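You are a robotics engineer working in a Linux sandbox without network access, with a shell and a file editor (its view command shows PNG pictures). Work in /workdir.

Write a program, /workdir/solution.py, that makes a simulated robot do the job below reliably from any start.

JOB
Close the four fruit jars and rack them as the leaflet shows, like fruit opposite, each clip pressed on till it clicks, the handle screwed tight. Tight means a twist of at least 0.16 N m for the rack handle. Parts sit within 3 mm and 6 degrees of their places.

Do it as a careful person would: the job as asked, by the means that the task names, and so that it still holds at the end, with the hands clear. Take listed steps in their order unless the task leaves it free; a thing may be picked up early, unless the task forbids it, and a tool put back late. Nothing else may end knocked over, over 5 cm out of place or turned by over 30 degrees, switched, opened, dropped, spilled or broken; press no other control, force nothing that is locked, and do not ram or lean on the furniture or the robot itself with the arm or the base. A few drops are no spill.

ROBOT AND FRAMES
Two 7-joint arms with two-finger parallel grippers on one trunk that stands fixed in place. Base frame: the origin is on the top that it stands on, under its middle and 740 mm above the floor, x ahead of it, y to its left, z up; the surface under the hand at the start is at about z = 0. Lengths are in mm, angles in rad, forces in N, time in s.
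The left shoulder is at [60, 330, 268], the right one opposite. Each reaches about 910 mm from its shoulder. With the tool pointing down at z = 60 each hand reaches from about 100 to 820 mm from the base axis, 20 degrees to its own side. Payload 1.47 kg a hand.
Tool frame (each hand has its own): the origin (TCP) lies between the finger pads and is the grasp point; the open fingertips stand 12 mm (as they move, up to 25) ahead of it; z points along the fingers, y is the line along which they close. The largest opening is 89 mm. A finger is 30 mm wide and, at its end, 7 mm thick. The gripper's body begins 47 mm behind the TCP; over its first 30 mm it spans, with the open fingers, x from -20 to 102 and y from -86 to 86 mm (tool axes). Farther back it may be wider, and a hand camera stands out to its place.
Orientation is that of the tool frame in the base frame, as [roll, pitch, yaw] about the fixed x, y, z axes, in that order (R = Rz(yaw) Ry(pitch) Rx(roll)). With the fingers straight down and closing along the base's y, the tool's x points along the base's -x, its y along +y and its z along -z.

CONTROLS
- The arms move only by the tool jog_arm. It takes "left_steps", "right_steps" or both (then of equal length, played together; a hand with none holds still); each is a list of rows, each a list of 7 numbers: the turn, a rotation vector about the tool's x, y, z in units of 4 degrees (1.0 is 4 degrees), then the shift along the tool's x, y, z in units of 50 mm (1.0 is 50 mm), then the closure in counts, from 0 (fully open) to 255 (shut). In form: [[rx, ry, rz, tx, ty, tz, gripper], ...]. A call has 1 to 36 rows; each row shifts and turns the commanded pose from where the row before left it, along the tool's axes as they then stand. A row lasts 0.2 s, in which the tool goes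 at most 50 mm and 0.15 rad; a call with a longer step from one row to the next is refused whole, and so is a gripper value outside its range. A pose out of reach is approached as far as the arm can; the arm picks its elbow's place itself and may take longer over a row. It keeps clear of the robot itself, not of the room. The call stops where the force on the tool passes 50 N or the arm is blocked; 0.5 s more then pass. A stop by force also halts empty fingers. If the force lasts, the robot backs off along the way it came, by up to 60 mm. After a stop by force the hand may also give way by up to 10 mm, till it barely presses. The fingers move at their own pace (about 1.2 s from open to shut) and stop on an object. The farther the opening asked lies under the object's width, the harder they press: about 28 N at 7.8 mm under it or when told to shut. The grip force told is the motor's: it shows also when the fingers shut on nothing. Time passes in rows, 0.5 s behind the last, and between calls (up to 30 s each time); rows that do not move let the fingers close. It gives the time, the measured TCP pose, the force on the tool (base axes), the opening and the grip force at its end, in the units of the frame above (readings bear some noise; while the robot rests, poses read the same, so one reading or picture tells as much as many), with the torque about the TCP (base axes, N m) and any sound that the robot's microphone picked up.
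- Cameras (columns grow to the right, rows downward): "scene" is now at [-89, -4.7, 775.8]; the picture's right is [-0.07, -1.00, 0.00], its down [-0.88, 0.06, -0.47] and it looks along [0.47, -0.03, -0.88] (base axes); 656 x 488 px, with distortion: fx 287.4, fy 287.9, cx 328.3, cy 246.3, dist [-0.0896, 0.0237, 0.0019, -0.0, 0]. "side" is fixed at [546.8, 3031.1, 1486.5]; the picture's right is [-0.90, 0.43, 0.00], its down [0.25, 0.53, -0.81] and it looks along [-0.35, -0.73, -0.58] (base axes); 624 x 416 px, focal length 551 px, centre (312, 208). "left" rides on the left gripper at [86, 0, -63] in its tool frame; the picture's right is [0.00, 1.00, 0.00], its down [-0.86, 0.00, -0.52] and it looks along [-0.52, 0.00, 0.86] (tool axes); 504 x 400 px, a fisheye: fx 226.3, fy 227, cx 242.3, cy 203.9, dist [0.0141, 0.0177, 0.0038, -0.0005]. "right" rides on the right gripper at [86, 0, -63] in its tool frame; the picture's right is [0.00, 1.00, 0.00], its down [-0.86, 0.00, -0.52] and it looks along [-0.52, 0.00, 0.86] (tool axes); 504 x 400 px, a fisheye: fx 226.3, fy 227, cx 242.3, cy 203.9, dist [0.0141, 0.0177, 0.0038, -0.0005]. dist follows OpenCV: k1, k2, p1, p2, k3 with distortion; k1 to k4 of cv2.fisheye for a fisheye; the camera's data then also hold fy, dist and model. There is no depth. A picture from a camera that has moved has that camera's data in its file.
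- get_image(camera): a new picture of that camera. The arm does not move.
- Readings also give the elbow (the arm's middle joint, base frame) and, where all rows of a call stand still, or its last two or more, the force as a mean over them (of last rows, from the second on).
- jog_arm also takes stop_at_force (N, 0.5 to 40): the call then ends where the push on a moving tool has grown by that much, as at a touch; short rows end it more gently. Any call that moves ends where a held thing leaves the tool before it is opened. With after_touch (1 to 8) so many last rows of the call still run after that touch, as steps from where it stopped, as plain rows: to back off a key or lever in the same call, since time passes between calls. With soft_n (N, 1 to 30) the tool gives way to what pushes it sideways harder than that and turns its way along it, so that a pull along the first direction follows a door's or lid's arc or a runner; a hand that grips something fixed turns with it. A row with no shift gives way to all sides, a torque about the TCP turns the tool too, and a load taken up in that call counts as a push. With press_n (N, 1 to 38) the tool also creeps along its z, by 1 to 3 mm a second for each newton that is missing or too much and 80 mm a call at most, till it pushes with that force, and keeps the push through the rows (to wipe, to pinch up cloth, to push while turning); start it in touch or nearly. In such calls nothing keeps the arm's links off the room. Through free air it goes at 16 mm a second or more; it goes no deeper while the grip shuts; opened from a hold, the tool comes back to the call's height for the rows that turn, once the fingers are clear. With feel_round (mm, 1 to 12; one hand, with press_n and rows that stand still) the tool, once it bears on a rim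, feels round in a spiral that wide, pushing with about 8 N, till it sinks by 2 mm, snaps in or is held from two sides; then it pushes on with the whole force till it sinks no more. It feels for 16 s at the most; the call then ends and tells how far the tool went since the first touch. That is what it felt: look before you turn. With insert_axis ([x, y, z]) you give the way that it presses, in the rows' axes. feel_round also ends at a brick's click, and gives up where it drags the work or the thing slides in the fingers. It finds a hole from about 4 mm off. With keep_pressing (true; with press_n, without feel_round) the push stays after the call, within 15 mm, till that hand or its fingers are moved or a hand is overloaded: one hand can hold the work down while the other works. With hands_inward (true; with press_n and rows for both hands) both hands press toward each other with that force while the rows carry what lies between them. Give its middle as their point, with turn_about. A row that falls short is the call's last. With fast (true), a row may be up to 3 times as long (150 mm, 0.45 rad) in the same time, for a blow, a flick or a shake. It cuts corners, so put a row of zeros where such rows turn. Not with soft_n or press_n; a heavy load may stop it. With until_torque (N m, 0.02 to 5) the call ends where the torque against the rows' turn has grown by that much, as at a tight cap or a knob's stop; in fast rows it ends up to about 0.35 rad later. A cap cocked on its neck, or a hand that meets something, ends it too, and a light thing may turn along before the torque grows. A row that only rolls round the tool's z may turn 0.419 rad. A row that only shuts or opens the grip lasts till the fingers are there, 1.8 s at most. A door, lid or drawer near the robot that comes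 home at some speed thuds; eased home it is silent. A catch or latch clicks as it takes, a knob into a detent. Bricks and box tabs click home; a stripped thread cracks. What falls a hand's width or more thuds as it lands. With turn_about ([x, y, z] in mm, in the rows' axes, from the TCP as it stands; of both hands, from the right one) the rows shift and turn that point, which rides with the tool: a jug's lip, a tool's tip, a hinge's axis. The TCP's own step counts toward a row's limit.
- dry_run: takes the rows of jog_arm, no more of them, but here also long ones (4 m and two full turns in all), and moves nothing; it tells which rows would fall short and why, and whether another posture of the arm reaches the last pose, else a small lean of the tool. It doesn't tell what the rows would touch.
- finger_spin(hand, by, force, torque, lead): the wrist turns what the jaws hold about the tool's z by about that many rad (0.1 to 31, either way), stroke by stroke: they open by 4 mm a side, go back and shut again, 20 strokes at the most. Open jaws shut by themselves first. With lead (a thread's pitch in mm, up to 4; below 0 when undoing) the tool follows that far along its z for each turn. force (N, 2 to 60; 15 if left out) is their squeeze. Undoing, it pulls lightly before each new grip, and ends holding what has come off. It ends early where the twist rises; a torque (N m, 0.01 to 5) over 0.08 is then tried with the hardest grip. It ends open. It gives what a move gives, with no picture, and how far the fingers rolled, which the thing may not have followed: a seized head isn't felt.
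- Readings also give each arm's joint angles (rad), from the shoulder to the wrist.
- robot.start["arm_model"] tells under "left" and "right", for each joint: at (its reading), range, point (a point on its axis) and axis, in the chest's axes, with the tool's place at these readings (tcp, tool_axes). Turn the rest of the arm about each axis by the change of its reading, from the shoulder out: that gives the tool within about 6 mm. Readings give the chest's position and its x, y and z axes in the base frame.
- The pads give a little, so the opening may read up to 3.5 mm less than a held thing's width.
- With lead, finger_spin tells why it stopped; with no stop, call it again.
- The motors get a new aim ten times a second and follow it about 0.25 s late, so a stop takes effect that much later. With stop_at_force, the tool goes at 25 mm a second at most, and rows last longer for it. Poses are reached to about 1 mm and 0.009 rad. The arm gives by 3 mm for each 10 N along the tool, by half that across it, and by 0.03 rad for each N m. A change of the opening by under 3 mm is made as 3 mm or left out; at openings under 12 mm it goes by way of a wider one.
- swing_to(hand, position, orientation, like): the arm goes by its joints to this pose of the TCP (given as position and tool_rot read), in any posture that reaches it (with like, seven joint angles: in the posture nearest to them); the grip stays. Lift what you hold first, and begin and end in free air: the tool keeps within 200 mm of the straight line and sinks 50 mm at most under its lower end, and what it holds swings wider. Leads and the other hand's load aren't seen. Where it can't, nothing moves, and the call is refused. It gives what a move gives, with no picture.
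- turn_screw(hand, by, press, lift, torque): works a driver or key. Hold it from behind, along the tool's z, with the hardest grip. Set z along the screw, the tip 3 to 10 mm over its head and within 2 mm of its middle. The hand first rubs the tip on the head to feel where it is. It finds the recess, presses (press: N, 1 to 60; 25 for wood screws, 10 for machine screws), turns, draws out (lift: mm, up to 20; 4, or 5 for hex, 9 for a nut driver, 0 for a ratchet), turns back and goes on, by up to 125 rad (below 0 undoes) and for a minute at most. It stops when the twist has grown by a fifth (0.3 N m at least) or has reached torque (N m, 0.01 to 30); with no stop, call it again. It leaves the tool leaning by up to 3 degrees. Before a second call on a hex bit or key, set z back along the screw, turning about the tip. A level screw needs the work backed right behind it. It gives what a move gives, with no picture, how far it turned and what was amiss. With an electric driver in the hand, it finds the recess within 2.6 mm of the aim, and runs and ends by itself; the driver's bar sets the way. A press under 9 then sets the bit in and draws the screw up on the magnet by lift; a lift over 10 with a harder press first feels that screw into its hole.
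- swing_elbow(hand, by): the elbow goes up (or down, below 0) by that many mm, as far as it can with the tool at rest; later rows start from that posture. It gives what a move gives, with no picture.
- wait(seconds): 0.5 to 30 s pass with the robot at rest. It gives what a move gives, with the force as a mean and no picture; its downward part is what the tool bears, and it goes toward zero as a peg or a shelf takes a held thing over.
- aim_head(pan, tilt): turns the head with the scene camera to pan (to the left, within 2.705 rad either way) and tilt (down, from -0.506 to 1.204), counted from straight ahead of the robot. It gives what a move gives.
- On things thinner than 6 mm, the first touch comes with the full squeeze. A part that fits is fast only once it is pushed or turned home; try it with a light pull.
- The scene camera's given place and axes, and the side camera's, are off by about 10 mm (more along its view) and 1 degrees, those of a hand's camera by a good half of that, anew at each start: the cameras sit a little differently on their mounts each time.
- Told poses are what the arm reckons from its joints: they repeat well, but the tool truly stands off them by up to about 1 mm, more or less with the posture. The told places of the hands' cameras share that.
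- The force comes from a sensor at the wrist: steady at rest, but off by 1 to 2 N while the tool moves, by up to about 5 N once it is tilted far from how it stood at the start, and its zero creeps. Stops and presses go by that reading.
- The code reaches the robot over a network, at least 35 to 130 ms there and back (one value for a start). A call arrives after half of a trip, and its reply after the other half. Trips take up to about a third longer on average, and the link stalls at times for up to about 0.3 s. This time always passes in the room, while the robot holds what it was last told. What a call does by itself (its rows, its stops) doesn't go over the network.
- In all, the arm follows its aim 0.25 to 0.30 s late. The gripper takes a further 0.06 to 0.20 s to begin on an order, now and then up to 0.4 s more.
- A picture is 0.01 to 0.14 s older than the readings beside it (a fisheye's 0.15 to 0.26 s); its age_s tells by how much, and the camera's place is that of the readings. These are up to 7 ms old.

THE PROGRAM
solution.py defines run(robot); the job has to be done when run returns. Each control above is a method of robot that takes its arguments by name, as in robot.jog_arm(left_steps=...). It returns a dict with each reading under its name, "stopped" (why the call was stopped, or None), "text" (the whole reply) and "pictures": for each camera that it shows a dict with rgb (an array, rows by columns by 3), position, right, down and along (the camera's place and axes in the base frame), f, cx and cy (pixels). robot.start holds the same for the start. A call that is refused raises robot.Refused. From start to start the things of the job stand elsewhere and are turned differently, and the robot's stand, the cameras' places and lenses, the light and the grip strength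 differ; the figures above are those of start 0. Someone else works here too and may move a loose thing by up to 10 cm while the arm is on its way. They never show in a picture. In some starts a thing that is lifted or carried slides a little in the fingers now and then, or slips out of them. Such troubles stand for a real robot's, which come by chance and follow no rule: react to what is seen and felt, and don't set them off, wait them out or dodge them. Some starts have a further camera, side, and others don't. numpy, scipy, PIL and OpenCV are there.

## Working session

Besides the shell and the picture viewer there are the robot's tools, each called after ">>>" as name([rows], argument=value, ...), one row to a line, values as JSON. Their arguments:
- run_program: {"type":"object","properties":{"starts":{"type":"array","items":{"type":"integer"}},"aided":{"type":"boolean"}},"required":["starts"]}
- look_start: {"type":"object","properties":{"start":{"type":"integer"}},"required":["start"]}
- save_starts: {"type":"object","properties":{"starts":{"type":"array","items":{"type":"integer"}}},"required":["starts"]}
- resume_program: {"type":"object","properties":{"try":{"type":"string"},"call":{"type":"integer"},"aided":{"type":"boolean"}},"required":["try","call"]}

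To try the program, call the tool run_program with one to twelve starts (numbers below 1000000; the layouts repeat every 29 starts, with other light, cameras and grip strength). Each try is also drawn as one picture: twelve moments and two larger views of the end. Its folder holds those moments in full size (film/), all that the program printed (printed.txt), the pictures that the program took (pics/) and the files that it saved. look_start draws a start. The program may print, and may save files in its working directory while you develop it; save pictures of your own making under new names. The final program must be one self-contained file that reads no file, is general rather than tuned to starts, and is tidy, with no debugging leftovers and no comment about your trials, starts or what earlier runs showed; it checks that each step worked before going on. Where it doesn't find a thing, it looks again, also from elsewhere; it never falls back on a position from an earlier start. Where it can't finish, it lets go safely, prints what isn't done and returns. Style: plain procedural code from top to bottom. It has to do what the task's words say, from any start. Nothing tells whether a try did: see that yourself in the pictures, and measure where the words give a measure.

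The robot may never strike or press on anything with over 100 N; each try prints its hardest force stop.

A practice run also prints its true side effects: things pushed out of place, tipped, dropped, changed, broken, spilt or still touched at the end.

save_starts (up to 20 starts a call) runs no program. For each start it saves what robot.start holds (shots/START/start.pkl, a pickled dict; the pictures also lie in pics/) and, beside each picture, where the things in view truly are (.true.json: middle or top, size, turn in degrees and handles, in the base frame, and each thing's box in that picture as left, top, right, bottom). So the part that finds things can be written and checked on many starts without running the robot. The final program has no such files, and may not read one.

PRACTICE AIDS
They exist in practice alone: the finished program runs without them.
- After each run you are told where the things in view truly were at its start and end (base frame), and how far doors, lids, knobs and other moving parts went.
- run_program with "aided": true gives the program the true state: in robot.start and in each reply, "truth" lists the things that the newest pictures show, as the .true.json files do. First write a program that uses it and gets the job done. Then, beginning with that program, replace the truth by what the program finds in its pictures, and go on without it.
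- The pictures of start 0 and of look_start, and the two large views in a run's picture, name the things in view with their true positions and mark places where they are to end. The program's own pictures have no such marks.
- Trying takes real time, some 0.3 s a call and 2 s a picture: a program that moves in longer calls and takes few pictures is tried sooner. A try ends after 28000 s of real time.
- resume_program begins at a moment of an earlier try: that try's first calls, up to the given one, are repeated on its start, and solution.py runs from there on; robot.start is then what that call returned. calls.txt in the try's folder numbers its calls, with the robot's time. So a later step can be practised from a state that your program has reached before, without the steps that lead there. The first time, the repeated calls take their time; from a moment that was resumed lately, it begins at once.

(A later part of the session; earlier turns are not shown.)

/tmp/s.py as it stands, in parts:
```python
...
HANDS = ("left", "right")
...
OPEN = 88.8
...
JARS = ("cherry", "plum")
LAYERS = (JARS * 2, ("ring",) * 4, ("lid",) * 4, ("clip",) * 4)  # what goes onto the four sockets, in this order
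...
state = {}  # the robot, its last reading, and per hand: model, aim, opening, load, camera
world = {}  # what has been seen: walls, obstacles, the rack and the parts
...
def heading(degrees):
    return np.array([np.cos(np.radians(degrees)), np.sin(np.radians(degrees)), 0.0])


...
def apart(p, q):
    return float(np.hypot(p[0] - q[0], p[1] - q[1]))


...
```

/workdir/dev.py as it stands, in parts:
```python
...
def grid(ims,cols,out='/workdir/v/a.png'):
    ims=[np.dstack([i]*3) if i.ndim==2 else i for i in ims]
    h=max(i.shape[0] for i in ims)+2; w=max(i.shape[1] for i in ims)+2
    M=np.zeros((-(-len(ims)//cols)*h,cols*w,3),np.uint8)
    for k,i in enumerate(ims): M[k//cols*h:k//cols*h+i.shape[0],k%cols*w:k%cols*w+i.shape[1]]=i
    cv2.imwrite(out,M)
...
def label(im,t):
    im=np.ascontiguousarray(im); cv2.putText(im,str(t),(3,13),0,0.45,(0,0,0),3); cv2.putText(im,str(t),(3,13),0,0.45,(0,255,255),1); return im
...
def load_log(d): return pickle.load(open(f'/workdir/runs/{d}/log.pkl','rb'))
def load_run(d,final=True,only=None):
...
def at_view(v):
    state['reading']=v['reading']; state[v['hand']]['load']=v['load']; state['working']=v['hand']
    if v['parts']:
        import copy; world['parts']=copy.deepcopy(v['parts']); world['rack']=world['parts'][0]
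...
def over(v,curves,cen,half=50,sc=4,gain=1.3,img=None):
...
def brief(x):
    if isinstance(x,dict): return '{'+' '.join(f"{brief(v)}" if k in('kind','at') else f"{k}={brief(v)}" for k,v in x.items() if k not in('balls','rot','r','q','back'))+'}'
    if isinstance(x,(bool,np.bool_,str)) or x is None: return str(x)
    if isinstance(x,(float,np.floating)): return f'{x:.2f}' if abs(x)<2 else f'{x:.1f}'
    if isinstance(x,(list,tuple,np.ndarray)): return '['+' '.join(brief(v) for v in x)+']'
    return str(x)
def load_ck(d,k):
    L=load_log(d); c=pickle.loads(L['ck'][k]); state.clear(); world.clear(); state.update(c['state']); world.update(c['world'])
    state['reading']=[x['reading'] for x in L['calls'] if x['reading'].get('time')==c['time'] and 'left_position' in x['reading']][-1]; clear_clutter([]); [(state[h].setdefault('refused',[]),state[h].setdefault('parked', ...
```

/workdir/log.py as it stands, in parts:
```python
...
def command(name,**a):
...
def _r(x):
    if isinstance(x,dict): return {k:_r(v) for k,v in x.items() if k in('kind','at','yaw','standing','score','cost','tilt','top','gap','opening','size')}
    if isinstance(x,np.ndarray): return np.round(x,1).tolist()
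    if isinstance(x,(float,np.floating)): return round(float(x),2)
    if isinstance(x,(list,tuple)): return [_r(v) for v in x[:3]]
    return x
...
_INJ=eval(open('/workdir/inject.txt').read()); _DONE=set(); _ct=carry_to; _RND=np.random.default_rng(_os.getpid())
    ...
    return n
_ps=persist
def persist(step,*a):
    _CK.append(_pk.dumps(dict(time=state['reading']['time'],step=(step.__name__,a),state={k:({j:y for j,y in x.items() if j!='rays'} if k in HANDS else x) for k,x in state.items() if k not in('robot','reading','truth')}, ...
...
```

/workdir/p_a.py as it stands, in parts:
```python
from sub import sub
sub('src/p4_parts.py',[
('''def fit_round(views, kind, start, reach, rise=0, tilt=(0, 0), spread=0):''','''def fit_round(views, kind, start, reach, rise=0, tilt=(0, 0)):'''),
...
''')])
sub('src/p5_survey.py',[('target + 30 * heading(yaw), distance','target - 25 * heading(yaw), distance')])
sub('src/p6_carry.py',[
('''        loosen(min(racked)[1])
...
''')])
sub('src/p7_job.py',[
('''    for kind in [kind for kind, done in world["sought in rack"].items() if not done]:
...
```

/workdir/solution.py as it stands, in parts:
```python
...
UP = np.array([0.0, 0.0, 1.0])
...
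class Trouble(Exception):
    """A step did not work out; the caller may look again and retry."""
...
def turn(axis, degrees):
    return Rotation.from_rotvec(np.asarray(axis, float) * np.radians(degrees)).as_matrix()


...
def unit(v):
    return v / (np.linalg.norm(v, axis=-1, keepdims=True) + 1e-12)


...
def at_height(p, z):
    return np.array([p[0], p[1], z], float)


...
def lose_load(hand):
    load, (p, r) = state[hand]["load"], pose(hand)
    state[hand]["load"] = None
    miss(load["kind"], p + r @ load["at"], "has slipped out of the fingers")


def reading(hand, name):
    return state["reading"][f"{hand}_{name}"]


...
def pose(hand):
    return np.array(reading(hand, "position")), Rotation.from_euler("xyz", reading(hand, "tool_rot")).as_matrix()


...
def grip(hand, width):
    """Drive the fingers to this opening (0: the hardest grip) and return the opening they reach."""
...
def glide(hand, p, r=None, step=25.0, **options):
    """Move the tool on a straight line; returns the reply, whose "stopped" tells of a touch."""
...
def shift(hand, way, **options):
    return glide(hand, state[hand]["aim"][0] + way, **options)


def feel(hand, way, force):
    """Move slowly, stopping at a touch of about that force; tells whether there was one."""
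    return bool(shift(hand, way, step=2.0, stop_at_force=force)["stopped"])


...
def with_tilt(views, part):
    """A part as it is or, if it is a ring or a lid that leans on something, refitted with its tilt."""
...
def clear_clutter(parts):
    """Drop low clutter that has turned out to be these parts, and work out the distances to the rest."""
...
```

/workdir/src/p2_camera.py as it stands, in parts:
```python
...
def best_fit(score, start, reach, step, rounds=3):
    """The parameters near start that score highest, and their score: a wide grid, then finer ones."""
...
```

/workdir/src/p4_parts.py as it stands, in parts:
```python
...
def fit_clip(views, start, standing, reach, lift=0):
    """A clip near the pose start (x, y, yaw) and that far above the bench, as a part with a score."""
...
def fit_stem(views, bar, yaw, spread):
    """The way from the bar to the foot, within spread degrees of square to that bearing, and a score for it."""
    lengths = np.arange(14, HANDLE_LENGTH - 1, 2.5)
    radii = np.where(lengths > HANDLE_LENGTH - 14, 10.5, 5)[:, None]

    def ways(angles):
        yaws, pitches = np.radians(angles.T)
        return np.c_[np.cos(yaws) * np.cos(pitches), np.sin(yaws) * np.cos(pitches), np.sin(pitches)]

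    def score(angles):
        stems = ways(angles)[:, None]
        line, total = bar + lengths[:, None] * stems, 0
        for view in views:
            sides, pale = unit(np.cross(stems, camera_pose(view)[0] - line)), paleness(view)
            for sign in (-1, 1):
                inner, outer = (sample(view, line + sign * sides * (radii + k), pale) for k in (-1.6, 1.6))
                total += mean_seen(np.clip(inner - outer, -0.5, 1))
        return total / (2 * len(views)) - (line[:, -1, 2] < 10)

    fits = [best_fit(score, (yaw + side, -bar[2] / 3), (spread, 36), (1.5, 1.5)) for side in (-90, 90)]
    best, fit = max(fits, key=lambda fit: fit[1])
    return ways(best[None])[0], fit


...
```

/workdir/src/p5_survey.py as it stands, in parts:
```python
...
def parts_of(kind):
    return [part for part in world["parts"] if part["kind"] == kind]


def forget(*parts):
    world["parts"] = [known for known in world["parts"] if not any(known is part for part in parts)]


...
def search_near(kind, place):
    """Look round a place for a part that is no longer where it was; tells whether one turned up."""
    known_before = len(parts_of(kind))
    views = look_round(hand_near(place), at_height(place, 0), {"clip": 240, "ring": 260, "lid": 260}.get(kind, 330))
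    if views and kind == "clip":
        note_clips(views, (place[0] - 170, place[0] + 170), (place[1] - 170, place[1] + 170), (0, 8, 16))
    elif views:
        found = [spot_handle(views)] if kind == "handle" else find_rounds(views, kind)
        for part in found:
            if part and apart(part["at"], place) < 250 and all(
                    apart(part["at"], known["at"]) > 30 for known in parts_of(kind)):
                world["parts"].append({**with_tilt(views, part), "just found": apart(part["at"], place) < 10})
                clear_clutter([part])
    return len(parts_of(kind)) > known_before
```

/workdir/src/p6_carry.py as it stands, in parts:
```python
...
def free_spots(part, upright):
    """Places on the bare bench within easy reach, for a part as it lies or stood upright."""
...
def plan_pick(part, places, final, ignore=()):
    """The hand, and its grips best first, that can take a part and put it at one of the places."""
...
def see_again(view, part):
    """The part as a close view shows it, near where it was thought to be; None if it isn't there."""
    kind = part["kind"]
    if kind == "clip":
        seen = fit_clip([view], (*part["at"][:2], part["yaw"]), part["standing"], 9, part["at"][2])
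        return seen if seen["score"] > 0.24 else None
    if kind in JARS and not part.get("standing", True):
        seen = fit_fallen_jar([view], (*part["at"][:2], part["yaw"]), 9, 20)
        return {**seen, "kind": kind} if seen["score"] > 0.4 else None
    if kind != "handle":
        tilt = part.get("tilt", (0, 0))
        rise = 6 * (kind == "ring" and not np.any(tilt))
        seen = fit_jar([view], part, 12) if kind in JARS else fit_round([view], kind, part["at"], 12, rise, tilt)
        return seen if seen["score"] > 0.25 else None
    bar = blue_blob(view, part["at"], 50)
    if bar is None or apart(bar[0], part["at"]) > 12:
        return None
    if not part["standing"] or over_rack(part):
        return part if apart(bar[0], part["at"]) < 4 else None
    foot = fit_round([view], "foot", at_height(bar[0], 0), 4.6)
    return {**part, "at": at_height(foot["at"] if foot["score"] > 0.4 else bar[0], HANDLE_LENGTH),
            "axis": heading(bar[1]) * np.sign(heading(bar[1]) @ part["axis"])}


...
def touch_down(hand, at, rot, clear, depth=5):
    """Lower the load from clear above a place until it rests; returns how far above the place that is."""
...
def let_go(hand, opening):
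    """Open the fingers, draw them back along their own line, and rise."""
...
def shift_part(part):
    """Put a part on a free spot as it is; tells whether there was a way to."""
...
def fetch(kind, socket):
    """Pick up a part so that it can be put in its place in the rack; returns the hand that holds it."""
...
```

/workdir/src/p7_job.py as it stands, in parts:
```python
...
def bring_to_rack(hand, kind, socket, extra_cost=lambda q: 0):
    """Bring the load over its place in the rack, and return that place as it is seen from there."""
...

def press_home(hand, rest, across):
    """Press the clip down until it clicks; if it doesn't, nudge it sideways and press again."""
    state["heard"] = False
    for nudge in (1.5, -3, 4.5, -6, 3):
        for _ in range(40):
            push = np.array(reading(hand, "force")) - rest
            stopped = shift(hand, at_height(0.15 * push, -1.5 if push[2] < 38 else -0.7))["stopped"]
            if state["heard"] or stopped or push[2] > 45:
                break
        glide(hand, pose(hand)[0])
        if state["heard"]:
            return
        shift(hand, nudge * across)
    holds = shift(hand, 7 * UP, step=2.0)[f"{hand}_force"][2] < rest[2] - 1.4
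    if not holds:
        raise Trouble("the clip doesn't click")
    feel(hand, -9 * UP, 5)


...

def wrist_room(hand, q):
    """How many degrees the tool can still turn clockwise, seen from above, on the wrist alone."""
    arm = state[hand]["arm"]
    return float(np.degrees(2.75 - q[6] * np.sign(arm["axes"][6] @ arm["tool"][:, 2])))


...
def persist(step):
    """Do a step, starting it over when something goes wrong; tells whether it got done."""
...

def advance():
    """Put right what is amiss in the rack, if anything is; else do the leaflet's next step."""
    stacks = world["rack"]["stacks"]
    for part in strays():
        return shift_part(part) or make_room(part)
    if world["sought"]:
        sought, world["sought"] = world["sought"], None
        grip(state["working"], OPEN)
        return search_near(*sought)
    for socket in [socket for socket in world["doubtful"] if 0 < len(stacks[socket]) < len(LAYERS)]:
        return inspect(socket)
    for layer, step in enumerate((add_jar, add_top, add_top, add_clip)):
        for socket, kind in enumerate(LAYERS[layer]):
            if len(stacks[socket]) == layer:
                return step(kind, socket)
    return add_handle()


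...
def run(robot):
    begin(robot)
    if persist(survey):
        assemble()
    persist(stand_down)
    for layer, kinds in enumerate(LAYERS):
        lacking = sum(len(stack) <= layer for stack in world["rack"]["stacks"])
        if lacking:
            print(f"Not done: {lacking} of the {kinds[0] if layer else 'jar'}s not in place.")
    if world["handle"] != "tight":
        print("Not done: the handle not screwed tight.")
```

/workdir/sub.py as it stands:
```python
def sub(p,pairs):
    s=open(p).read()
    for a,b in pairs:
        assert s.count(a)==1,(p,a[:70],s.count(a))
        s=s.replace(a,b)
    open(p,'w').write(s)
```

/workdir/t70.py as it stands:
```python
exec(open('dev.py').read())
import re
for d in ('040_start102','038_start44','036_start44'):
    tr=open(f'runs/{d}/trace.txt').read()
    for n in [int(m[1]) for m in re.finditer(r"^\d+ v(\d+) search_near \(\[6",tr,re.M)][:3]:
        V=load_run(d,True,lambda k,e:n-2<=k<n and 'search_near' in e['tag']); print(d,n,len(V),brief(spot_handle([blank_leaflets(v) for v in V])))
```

```bash
cd /workdir && python - <<'E'
from sub import sub
sub('src/p4_parts.py',[
('''    fits = [best_fit(score, (yaw + side, -bar[2] / 3), (spread, 36), (1.5, 1.5)) for side in (-90, 90)]
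''','''    to_bench, slope = (10.5 - bar[2]) / 2.35, 36 * (len(views) > 1)
    fits = [best_fit(score, (yaw + side, to_bench), (spread, slope), (1.5, 1.5)) for side in (-90, 90)]
'''),('''(line[:, -1, 2] < 10)''','''(line[:, -1, 2] < 9.5)''')])
E
python t70.py | cut -c1-170 | head -3; grep -v '^   ~' runs/040_start97/trace.txt | awk '$1>1545 || ($1>900 && $1<1040)' | grep -vE '^==|plan_pick.*None|TROUBLE' | sed 's/search_near.*\({clip[^}]*}\)\])/search_near last \1/' | cut -c1-150 | head -40; python - <<'E'
exec(open('/workdir/dev.py').read())
L=load_log('040_start97'); print(L['world']['bench'])
ns=[n for n,e in enumerate(L['log']) if 'aim_at' in e['tag'] and e['reading']['time']>1550][:2]+[n for n,e in enumerate(L['log']) if 'search_near' in e['tag'] and e['reading']['time']>1550][:2]
V=load_run('040_start97',True,lambda k,e:k in ns)
grid([label(over(v,[],(511,-287,8),half=110,sc=1.3,gain=1.1),v['n']) for v in V],4)
E
```

```text
040_start102 22 2 {handle [637.4 -359.5 10.0] axis=[-0.95 0.33 0.00] stem=[-0.34 -0.94 0.00] standing=False score=0.34}
040_start102 24 2 {handle [635.0 -358.2 15.9] axis=[-0.95 0.32 0.00] stem=[-0.35 -0.94 0.01] standing=False score=0.63}
040_start102 113 2 {handle [636.6 -357.6 10.0] axis=[-0.95 0.32 0.00] stem=[-0.35 -0.94 0.00] standing=False score=0.40}
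921 v82 note_clips [{clip [161.5 -576.0 0.0] yaw: 109.61 False s0.62} {clip [584.4 -588.9 0.0] yaw: 151.39 False s0.59} {clip [182.3 -422.1 0.0] yaw: 
921 v82 search_near last {clip [503.3 -287.2 0.0] yaw: 89.9 False s0.54} [8.7s]
921 v82 plan_pick (clip False (right {size: 14.8 opening: 26 cost: 14.88} tilt 15)) [0.2s]
933 v83 see_again ({clip [503.3 -287.2 0.0] yaw: 89.9 False s0.54} -> {clip [503.8 -286.2 0.0] yaw: 91.01 False s0.41}) [0.0s]
941 RETRY the clip doesn't let the fingers down
967 v86 note_clips [{clip [161.5 -576.0 0.0] yaw: 109.61 False s0.62} {clip [584.4 -588.9 0.0] yaw: 151.39 False s0.59} {clip [182.3 -422.1 0.0] yaw: 
967 v86 search_near last {clip [503.3 -287.1 0.0] yaw: 90.77 False s0.56} [9.0s]
967 v86 plan_pick (clip False (right {size: 13.5 opening: 26 cost: 5.63} tilt 22)) [1.2s]
984 v87 see_again ({clip [182.3 -422.1 0.0] yaw: 130.03 False s0.58} -> {clip [182.8 -422.7 0.0] yaw: 130.22 False s0.48}) [0.0s]
994 v87 pick ({clip size: 13.5 opening: 26 [-0.0 -35.3 23.9]} 14.8) [0.2s]
1012 v87 touch_down ([365.2 -82.3 8.0] high 2.6) [0.0s]
1015 v87 plan_pick (clip True (right {size: 64.4 opening: 78 cost: 3.07} tilt 22)) [0.6s]
1020 v88 see_again ({clip [383.2 -104.2 0.0] yaw: -139.95 np.False_} -> {clip [383.4 -104.6 0.0] yaw: -140.23 np.False_ s0.61}) [0.0s]
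1031 v88 pick ({clip size: 64.4 opening: 78 [-14.9 0.6 23.9]} 64.4) [0.2s]
1548 v115 press_home (13.3 [343.5 -335.2 113.2]) [0.1s]
1552 RETRY no hand can take the clip
1552 v115 plan_pick (clip False (right {size: 14.8 opening: 26 cost: 15.21} tilt 15)) [0.3s]
1562 v116 see_again ({clip [503.3 -287.1 0.0] yaw: 90.77 False s0.56} -> {clip [502.9 -287.2 0.0] yaw: 90.96 False s0.5}) [0.0s]
1570 RETRY the clip doesn't let the fingers down
1596 v119 note_clips [{clip [503.9 -287.5 0.0] yaw: 90.67 False s0.54}] [6.1s]
1596 v119 search_near last {clip [503.9 -287.5 0.0] yaw: 90.67 False s0.54} [7.5s]
1596 RETRY no hand can take the clip
1596 v119 plan_pick (clip False (right {size: 14.8 opening: 26 cost: 14.93} tilt 15)) [0.4s]
1607 v120 see_again ({clip [503.9 -287.5 0.0] yaw: 90.67 False s0.54} -> {clip [503.4 -287.2 0.0] yaw: 90.67 False s0.49}) [0.0s]
1615 RETRY the clip doesn't let the fingers down
1641 v123 note_clips [{clip [504.0 -287.4 0.0] yaw: 89.09 False s0.58}] [6.2s]
1641 v123 search_near last {clip [504.0 -287.4 0.0] yaw: 89.09 False s0.58} [7.8s]
1641 RETRY no hand can take the clip
1641 v123 plan_pick (clip False (right {size: 14.8 opening: 26 cost: 16.05} tilt 15)) [0.4s]
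1652 v124 see_again ({clip [504.0 -287.4 0.0] yaw: 89.09 False s0.58} -> {clip [503.6 -287.6 0.0] yaw: 91.18 False s0.49}) [0.0s]
1662 RETRY the clip doesn't let the fingers down
1688 v127 note_clips [{clip [503.7 -287.6 0.0] yaw: 90.38 False s0.61}] [6.0s]
1688 v127 search_near last {clip [503.7 -287.6 0.0] yaw: 90.38 False s0.61} [7.6s]
1688 v127 plan_pick (clip False (right {size: 64.4 opening: 78 cost: 10.67} tilt 15)) [0.4s]
1707 v128 see_again ({clip [503.7 -287.6 0.0] yaw: 90.38 False s0.61} -> {clip [504.7 -287.3 0.0] yaw: 86.86 False s0.47}) [0.0s]
1707 RETRY the clip has moved
1707 RETRY no hand can take the clip
1707 v128 plan_pick (clip False (right {size: 14.8 opening: 26 cost: 17.43} tilt 15)) [0.4s]
1729 v129 see_again ({clip [504.7 -287.3 0.0] yaw: 86.86 False s0.47} -> {clip [503.6 -286.8 0.0] yaw: 90.53 False s0.47}) [0.0s]
1738 RETRY the clip doesn't let the fingers down
{'side': array([ 6.123234e-17, -1.000000e+00,  0.000000e+00]), 'edge': np.float64(736.0), 'ahead': array([1., 0., 0.]), 'foot': np.float64(549.0), 'leaflets': [(np.float64(-514.0), np.float64(-78.0)), (np.float64(21.0), np.float64(452.0))]}
```

View /workdir/v/a.png

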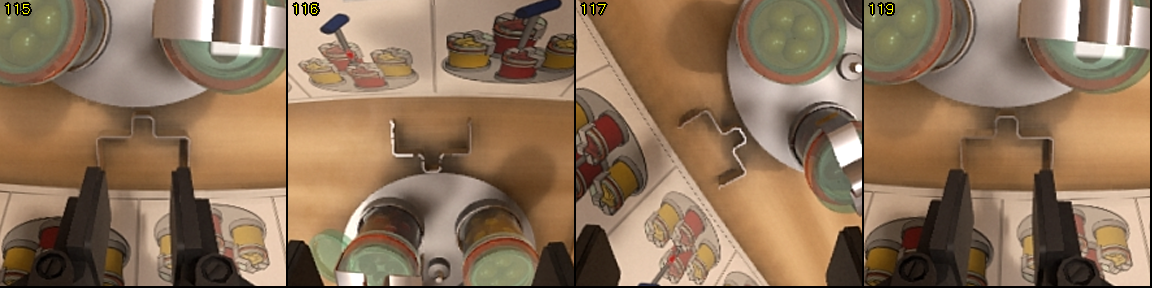

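```bash
cd /workdir && cat > t72.py <<'E'
exec(open('dev.py').read())
for d in sys.argv[1:]:
    L=load_ck(d,1); rack=world['rack']; out=[]
    for h in HANDS: state[h]['rest']=np.array(state[h]['rest'])
    for p in world['parts']:
        if p['kind']=='handle' and 'axis' not in p: p['axis']=heading(p['yaw'])
    for part in [p for p in world['parts'] if p['kind'] in('clip','lid','ring','handle') and apart(p['at'],rack['at'])<230]:
        rack['stacks']=[[l[k] for l in LAYERS] for k in range(4)]
        keep=world['parts']; world['parts']=[p for p in keep if p['kind'] not in JARS and (p['kind']!='lid' or part['kind'] in('ring','lid')) and (p['kind']!='ring' or part['kind']=='ring')]
        goal=free_spots(part,False); full=plan_pick(part,goal,False); world['parts']=keep
        goal=free_spots(part,False); rack['stacks']=[[],[],[],[]]
        c=full and full[1][0]['cost']
        if not full or c>6.5:
            e=plan_pick(part,goal,False); out.append(f"{part['kind']}@{apart(part['at'],rack['at']):.0f} full={brief(c)} empty={brief(e and e[1][0]['cost'])}")
    print(int(d[9:])%29,d,out)
E
python - <<'E' > /tmp/lay.txt
import glob,os
seen={}
for d in sorted(glob.glob('/workdir/runs/03[6-9]_*')+glob.glob('/workdir/runs/040_*')):
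    b=os.path.basename(d); seen[int(b[9:])%29]=b
print('\n'.join(seen.values()))
E
wc -l /tmp/lay.txt; cat /tmp/lay.txt | xargs -P 4 -n 4 python t72.py 2>&1 | sort -n | grep -v '\[\]' | cut -c1-200
```

```text
29 /tmp/lay.txt
10 040_start97 ['clip@114 full=10.0 empty=3.9']
```

```bash
cd /workdir && python - <<'E'
from sub import sub
sub('src/p7_job.py',[
('''def advance():''','''def clear_round_rack():
    """Shift the parts that the filled rack would hem in, while there is room to take them."""
    filled = {**world["rack"], "stacks": np.transpose(LAYERS).tolist()}
    near = [part for kind in ("lid", "clip", "handle") for part in parts_of(kind)
            if apart(part["at"], filled["at"]) < 180]
    for part in near:
        goal = free_spots(part, False)
        now = plan_pick(part, goal, False)
        world["parts"].append(filled)
        later = plan_pick(part, goal, False)
        forget(filled)
        if now and (not later or later[1][0]["cost"] > now[1][0]["cost"] + 3.5):
            shift_part(part)


def advance():'''),
('''    if persist(survey):
''','''    if persist(survey):
        persist(clear_round_rack)
''')])
E
for s in 99 100; do awk '/INJECT \(.clip/{f=1} /INJECT \(.handle/{f=0} f' runs/040_start$s/trace.txt | grep -E 'INJECT|RETRY|search_near|see_again|touch_down' | sed 's/search_near.*\({clip[^}]*}\)\])/search_near last \1/' | cut -c1-150 | grep -B2 RETRY | grep -v '^--' | head -19; echo; done; grep -B4 "won't go down" runs/040_start99/trace.txt | cut -c1-120 | head -5; grep -c touch_down runs/040_start99/trace.txt
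```

```text
1153 v91 INJECT ('clip', 12) [426.0, -259.4, 59.4]
1156 RETRY the clip has slipped out of the fingers
1239 v97 touch_down ([426.6 -258.5 59.4] high 0.66) [0.0s]
1259 v98 see_again ({clip [105.2 -456.6 0.0] yaw: 179.26 False s0.45} -> None) [0.0s]
1259 RETRY the clip isn't where it was
1271 v101 search_near last {clip [106.4 -455.2 0.0] yaw: 181.2 False s0.44} [6.8s]
1283 v102 see_again ({clip [106.4 -455.2 0.0] yaw: 181.2 False s0.44} -> None) [0.0s]
1283 RETRY the clip isn't where it was
1295 v105 search_near last {clip [106.5 -455.4 0.0] yaw: 180.0 False s0.41} [6.0s]
1306 v106 see_again ({clip [106.5 -455.4 0.0] yaw: 180.0 False s0.41} -> None) [0.0s]
1306 RETRY the clip isn't where it was
1372 v111 see_again ({clip [380.1 -100.3 0.0] yaw: -149.98 np.True_} -> {clip [381.3 -98.5 0.0] yaw: -150.46 np.True_ s0.45}) [0.0s]
1394 v112 touch_down ([339.5 -260.4 59.4] high 1.26) [0.0s]
1485 RETRY the clip doesn't click
1640 v118 touch_down ([339.2 -349.4 59.4] high 0.96) [0.0s]
1655 v119 see_again ({clip [496.3 -655.6 0.0] yaw: 13.39 False s0.55} -> {clip [493.9 -654.2 0.0] yaw: 13.87 False s0.37}) [0.0s]
1681 RETRY the clip has slipped out of the fingers

917 v81 INJECT ('clip', 12) [397.6, -13.9, 59.4]
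920 RETRY the clip has slipped out of the fingers
1167 v93 touch_down ([312.8 -104.1 59.4] high 1.16) [0.0s]
1198 v94 see_again ({clip [327.4 -429.5 0.0] yaw: 35.86 False s0.54} -> {clip [325.2 -428.2 0.0] yaw: 39.62 False s0.37}) [0.0s]
1207 RETRY the clip doesn't let the fingers down
1290 v98 touch_down ([267.8 38.0 10.0] high 1.55) [0.1s]
1318 v99 see_again ({clip [326.7 -429.7 0.0] yaw: 35.47 False s0.53} -> {clip [323.2 -424.7 0.0] yaw: 38.06 False s0.4}) [0.0s]
1318 RETRY the clip has moved
1318 RETRY no hand can take the clip

471 v50 touch_down ([336.9 -351.5 8.0] high 14.2) [0.1s]
475 v50 touch_down ([338.4 -351.9 8.0] high 14.1) [0.0s]
481 v50 touch_down ([339.9 -351.5 8.0] high 14.2) [0.1s]
487 v50 touch_down ([340.9 -350.4 8.0] high 14.3) [0.1s]
487 RETRY the cherry won't go down into its place
70
```

```bash
cd /workdir && python - <<'E'
exec(open('/workdir/dev.py').read())
ims=[]
L=load_log('040_start99')
V=load_run('040_start99',True,lambda k,e:k in (97,101,111,49))
for v in V:
    at_view(v); c={97:(106,-455,8),101:(106,-455,8),111:(339.5,-260.4,85),49:(339,-351,8)}[v['n']]
    ims.append(label(over(v,[],c,half=70,sc=2,gain=1.1),v['n']))
    if v['n'] in(97,101): print(brief(fit_clip([v],(106,-455,180),False,9)))
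for c in L['calls']:
    r=c['reading']
    if 'time' in r and 1392<r['time']<1412: print(r['time'],c['tag'][-24:],r['right_position'],r['right_force'],[(t['centre'],t['yaw'],t['tilt']) for t in c['truth'] or [] if apart(t['centre'],(339,-260))<12 and t['centre'][2]>60 and t['name']!='rubber ring'])
e=L['log'][49]; print([(t['name'][:5],t['centre'],t['tilt']) for t in e['truth'] if apart(t['centre'],(339,-351))<60],brief(e['load']),brief(e['parts'][0]['at']))
for c in L['calls']:
    r=c['reading']
    if 'time' in r and 466<r['time']<472 and 'feel' in c['tag']: print(r['right_position'],r['right_tool_rot'],[(t['name'][:5],t['centre'],t['tilt']) for t in c['truth'] if apart(t['centre'],(339,-351))<70])
grid(ims,4)
E
```

```text
{clip [106.3 -454.9 0.00] yaw=177.9 standing=False score=0.23}
{clip [107.1 -459.3 0.00] yaw=181.7 standing=False score=0.21}
1394.4 ch_down/feel/shift/glide [340.1, -260.1, 114.7] [-0.7, -0.4, 0.3] [([339.0, -260.0, 78.0], 80.0, 0), ([342.0, -260.0, 81.0], 91.0, 0)]
1395.2 p/press_home/shift/glide [339.4, -259.5, 114.4] [-0.3, -1.0, 2.7] [([339.0, -260.0, 78.0], 80.0, 0), ([341.0, -260.0, 80.0], 91.0, 0)]
1396.0 p/press_home/shift/glide [340.0, -260.3, 113.3] [-0.9, -0.2, 1.7] [([339.0, -260.0, 78.0], 80.0, 0), ([342.0, -260.0, 80.0], 91.0, 0)]
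1396.8 p/press_home/shift/glide [339.7, -260.1, 112.4] [-1.1, -2.2, 7.8] [([339.0, -260.0, 78.0], 80.0, 0), ([341.0, -260.0, 79.0], 91.0, 0)]
1397.6 p/press_home/shift/glide [339.9, -259.9, 112.4] [-1.8, -0.7, 9.7] [([339.0, -260.0, 78.0], 80.0, 0), ([342.0, -260.0, 79.0], 91.0, 0)]
1398.4 p/press_home/shift/glide [340.1, -259.9, 112.4] [-3.8, -1.3, 14.8] [([340.0, -260.0, 78.0], 80.0, 0), ([342.0, -260.0, 79.0], 91.0, 0)]
1399.2 p/press_home/shift/glide [340.2, -259.7, 112.4] [-3.1, -2.6, 16.5] [([340.0, -260.0, 78.0], 80.0, 0), ([342.0, -260.0, 79.0], 91.0, 0)]
1400.0 p/press_home/shift/glide [340.4, -259.8, 112.4] [-4.5, -1.4, 20.6] [([340.0, -260.0, 78.0], 80.0, 0), ([342.0, -260.0, 79.0], 91.0, 0)]
1400.8 p/press_home/shift/glide [340.4, -259.8, 112.4] [-3.2, -0.4, 21.3] [([340.0, -260.0, 78.0], 80.0, 0), ([342.0, -260.0, 79.0], 91.0, 0)]
1401.6 p/press_home/shift/glide [340.5, -259.8, 112.4] [-4.2, -0.4, 23.5] [([340.0, -260.0, 78.0], 80.0, 0), ([342.0, -260.0, 79.0], 91.0, 0)]
1402.4 p/press_home/shift/glide [340.6, -259.7, 112.3] [-4.4, -2.4, 27.6] [([340.0, -260.0, 78.0], 80.0, 0), ([342.0, -260.0, 79.0], 91.0, 0)]
1403.2 p/press_home/shift/glide [340.8, -259.5, 112.3] [-5.7, -2.7, 30.0] [([340.0, -260.0, 78.0], 80.0, 0), ([343.0, -260.0, 79.0], 91.0, 0)]
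1404.0 p/press_home/shift/glide [340.8, -259.5, 112.3] [-4.9, -2.7, 33.4] [([340.0, -260.0, 78.0], 80.0, 0), ([343.0, -259.0, 79.0], 91.0, 0)]
1404.8 p/press_home/shift/glide [340.8, -259.6, 112.2] [-5.0, -0.5, 35.0] [([340.0, -260.0, 78.0], 80.0, 0), ([343.0, -260.0, 79.0], 91.0, 0)]
1405.6 p/press_home/shift/glide [340.9, -259.5, 112.2] [-5.2, -2.1, 39.0] [([340.0, -260.0, 78.0], 80.0, 0), ([343.0, -259.0, 79.0], 91.0, 0)]
1406.4 p/press_home/shift/glide [340.7, -259.5, 112.2] [-2.5, -1.3, 37.5] [([340.0, -260.0, 78.0], 80.0, 0), ([343.0, -259.0, 79.0], 91.0, 0)]
1407.2 p/press_home/shift/glide [340.8, -259.4, 112.1] [-4.4, -1.8, 42.2] [([340.0, -260.0, 78.0], 80.0, 0), ([343.0, -259.0, 79.0], 91.0, 0)]
1408.0 p/press_home/shift/glide [340.8, -259.5, 112.1] [-2.8, -1.2, 43.2] [([340.0, -260.0, 78.0], 80.0, 0), ([343.0, -259.0, 79.0], 91.0, 0)]
1408.8 p/press_home/shift/glide [340.8, -259.4, 112.1] [-2.9, -1.3, 43.0] [([340.0, -260.0, 78.0], 80.0, 0), ([343.0, -259.0, 79.0], 91.0, 0)]
1409.6 p/press_home/shift/glide [340.9, -259.4, 112.0] [-4.1, -1.5, 45.5] [([340.0, -260.0, 78.0], 80.0, 0), ([343.0, -259.0, 79.0], 91.0, 0)]
1410.4 p/press_home/shift/glide [340.8, -259.5, 112.0] [-2.7, -0.9, 46.4] [([340.0, -260.0, 78.0], 79.0, 0), ([343.0, -259.0, 79.0], 91.0, 0)]
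1411.4 dd_clip/press_home/glide [340.2, -259.4, 112.4] [-1.3, -0.8, 4.3] [([339.0, -260.0, 78.0], 80.0, 0), ([342.0, -259.0, 79.0], 91.0, 1)]
[('cherr', [338.0, -352.0, 127.0], 0)] {cherry size=56.8 opening=76 level=True extras={} [15.3 -0.59 55.3]} [382.0 -304.2 0.00]
[110.1, -266.5, 759.9] [-3.135, -1.14, 0.895] [('prese', [382.0, -303.0, 15.0], 0), ('cherr', [337.0, -355.0, 56.0], 0)]
```

View /workdir/v/a.png

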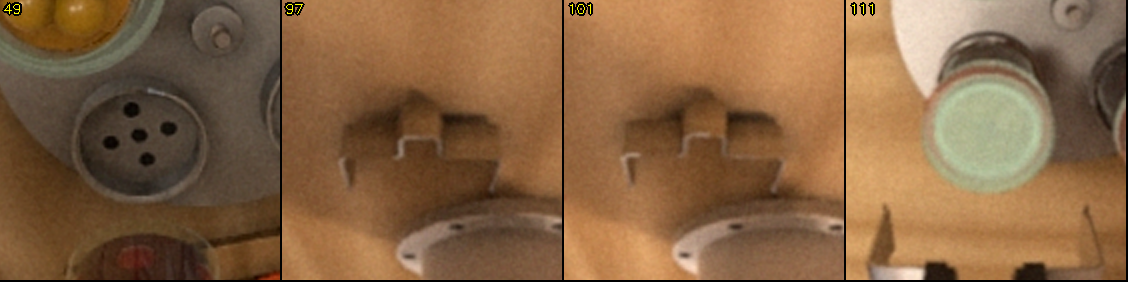

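```bash
cd /workdir && python - <<'E'
from sub import sub
s=open('src/p7_job.py').read()
a=s.index('def press_home('); b=s.index('def wrist_room(')
s=s[:a]+'''def press_home(hand, rest):
    """Press the clip down; tells whether it clicks or, unheard, has taken hold of the jar."""
    state["heard"] = False
    for _ in range(40):
        push = np.array(reading(hand, "force")) - rest
        stopped = shift(hand, at_height(0.15 * push, -1.5 if push[2] < 38 else -0.7))["stopped"]
        if state["heard"] or stopped or push[2] > 45:
            break
    glide(hand, pose(hand)[0])
    if state["heard"]:
        return True
    holds = shift(hand, 7 * UP, step=2.0)[f"{hand}_force"][2] < rest[2] - 1.4
    if holds:
        feel(hand, -9 * UP, 5)
    return holds


def add_clip(kind, socket):
    """Press a clip onto the lid in a socket, lying the way the leaflet shows."""
    hand = fetch(kind, socket)
    at, rot = bring_to_rack(hand, kind, socket)
    rest = np.array(reading(hand, "force"))
    for across in (0, 2, -2, 4, -4):
        if not any(touch_down(hand, at + rot @ (along, across, 0), rot, 42) < 20 for along in (0, 2.5, -2.5, 5, -5)):
            world["sought"] = (kind, at)
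            raise Trouble("the clip won't go over the lid")
        if press_home(hand, rest):
            world["rack"]["stacks"][socket].append(kind)
            return let_go(hand, 30)
    world["doubtful"].add(socket)
    raise Trouble("the clip doesn't click")


'''+s[b:]
open('src/p7_job.py','w').write(s)
sub('src/p6_carry.py',[('''seen if seen["score"] > 0.24 else None''','''seen if seen["score"] > 0.19 else None''')])
sub('src/p5_survey.py',[('''    known_before = len(parts_of(kind))
''','''    known = len(world["parts"])
'''),
('''            if part and apart(part["at"], place) < 250 and all(
                    apart(part["at"], known["at"]) > 30 for known in parts_of(kind)):
                world["parts"].append({**with_tilt(views, part), "just found": apart(part["at"], place) < 10})
                clear_clutter([part])
    return len(parts_of(kind)) > known_before''','''            if part and apart(part["at"], place) < 250 and all(
                    apart(part["at"], same["at"]) > 30 for same in parts_of(kind)):
                world["parts"].append(with_tilt(views, part))
                clear_clutter([part])
    for part in world["parts"][known:]:
        part["just found"] = apart(part["at"], place) < 10
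    return len(world["parts"]) > known''')])
sub('log.py',[('''_ps=persist
''','''_pi=pick; _N2={}
def pick(hand,part,grips):
    _pi(hand,part,grips); L=state[hand]['load']; k=('jar' if L['kind'] in JARS else L['kind'])+'2'
    if k in _INJ and _N2.get(k,0)<_INJ[k][1] and _RND.random()<_INJ[k][0]:
        _N2[k]=_N2.get(k,0)+1; p,r=state[hand]['aim']
        try: glide(hand,p+UP*_RND.uniform(0,110),r@turn(unit(_RND.normal(0,1,3)),_RND.uniform(0,20)))
        except Trouble: pass
        print(f"{state['reading']['time']:.0f} v{len(_LOG)} INJECT",(k,_N2[k]),_r(pose(hand)[0]),file=_OUT)
        grip(hand,min(OPEN,L['size']+10)); command('wait',seconds=1); lose_load(hand)
_ps=persist
''')])
E
echo "{'handle':0.6,'ring':0.15,'clip':0.15,'clip2':(0.4,3),'handle2':(0.4,1),'ring2':(0.15,1),'jar2':(0.15,1)}" > inject.txt; sh mk.sh; python names.py solution.py | grep -v unused | grep -v 'long 2[3-9]'
```

```text
undefined finish in run
long 899 122
long 905 122
long 927 123
long 1770 123
```

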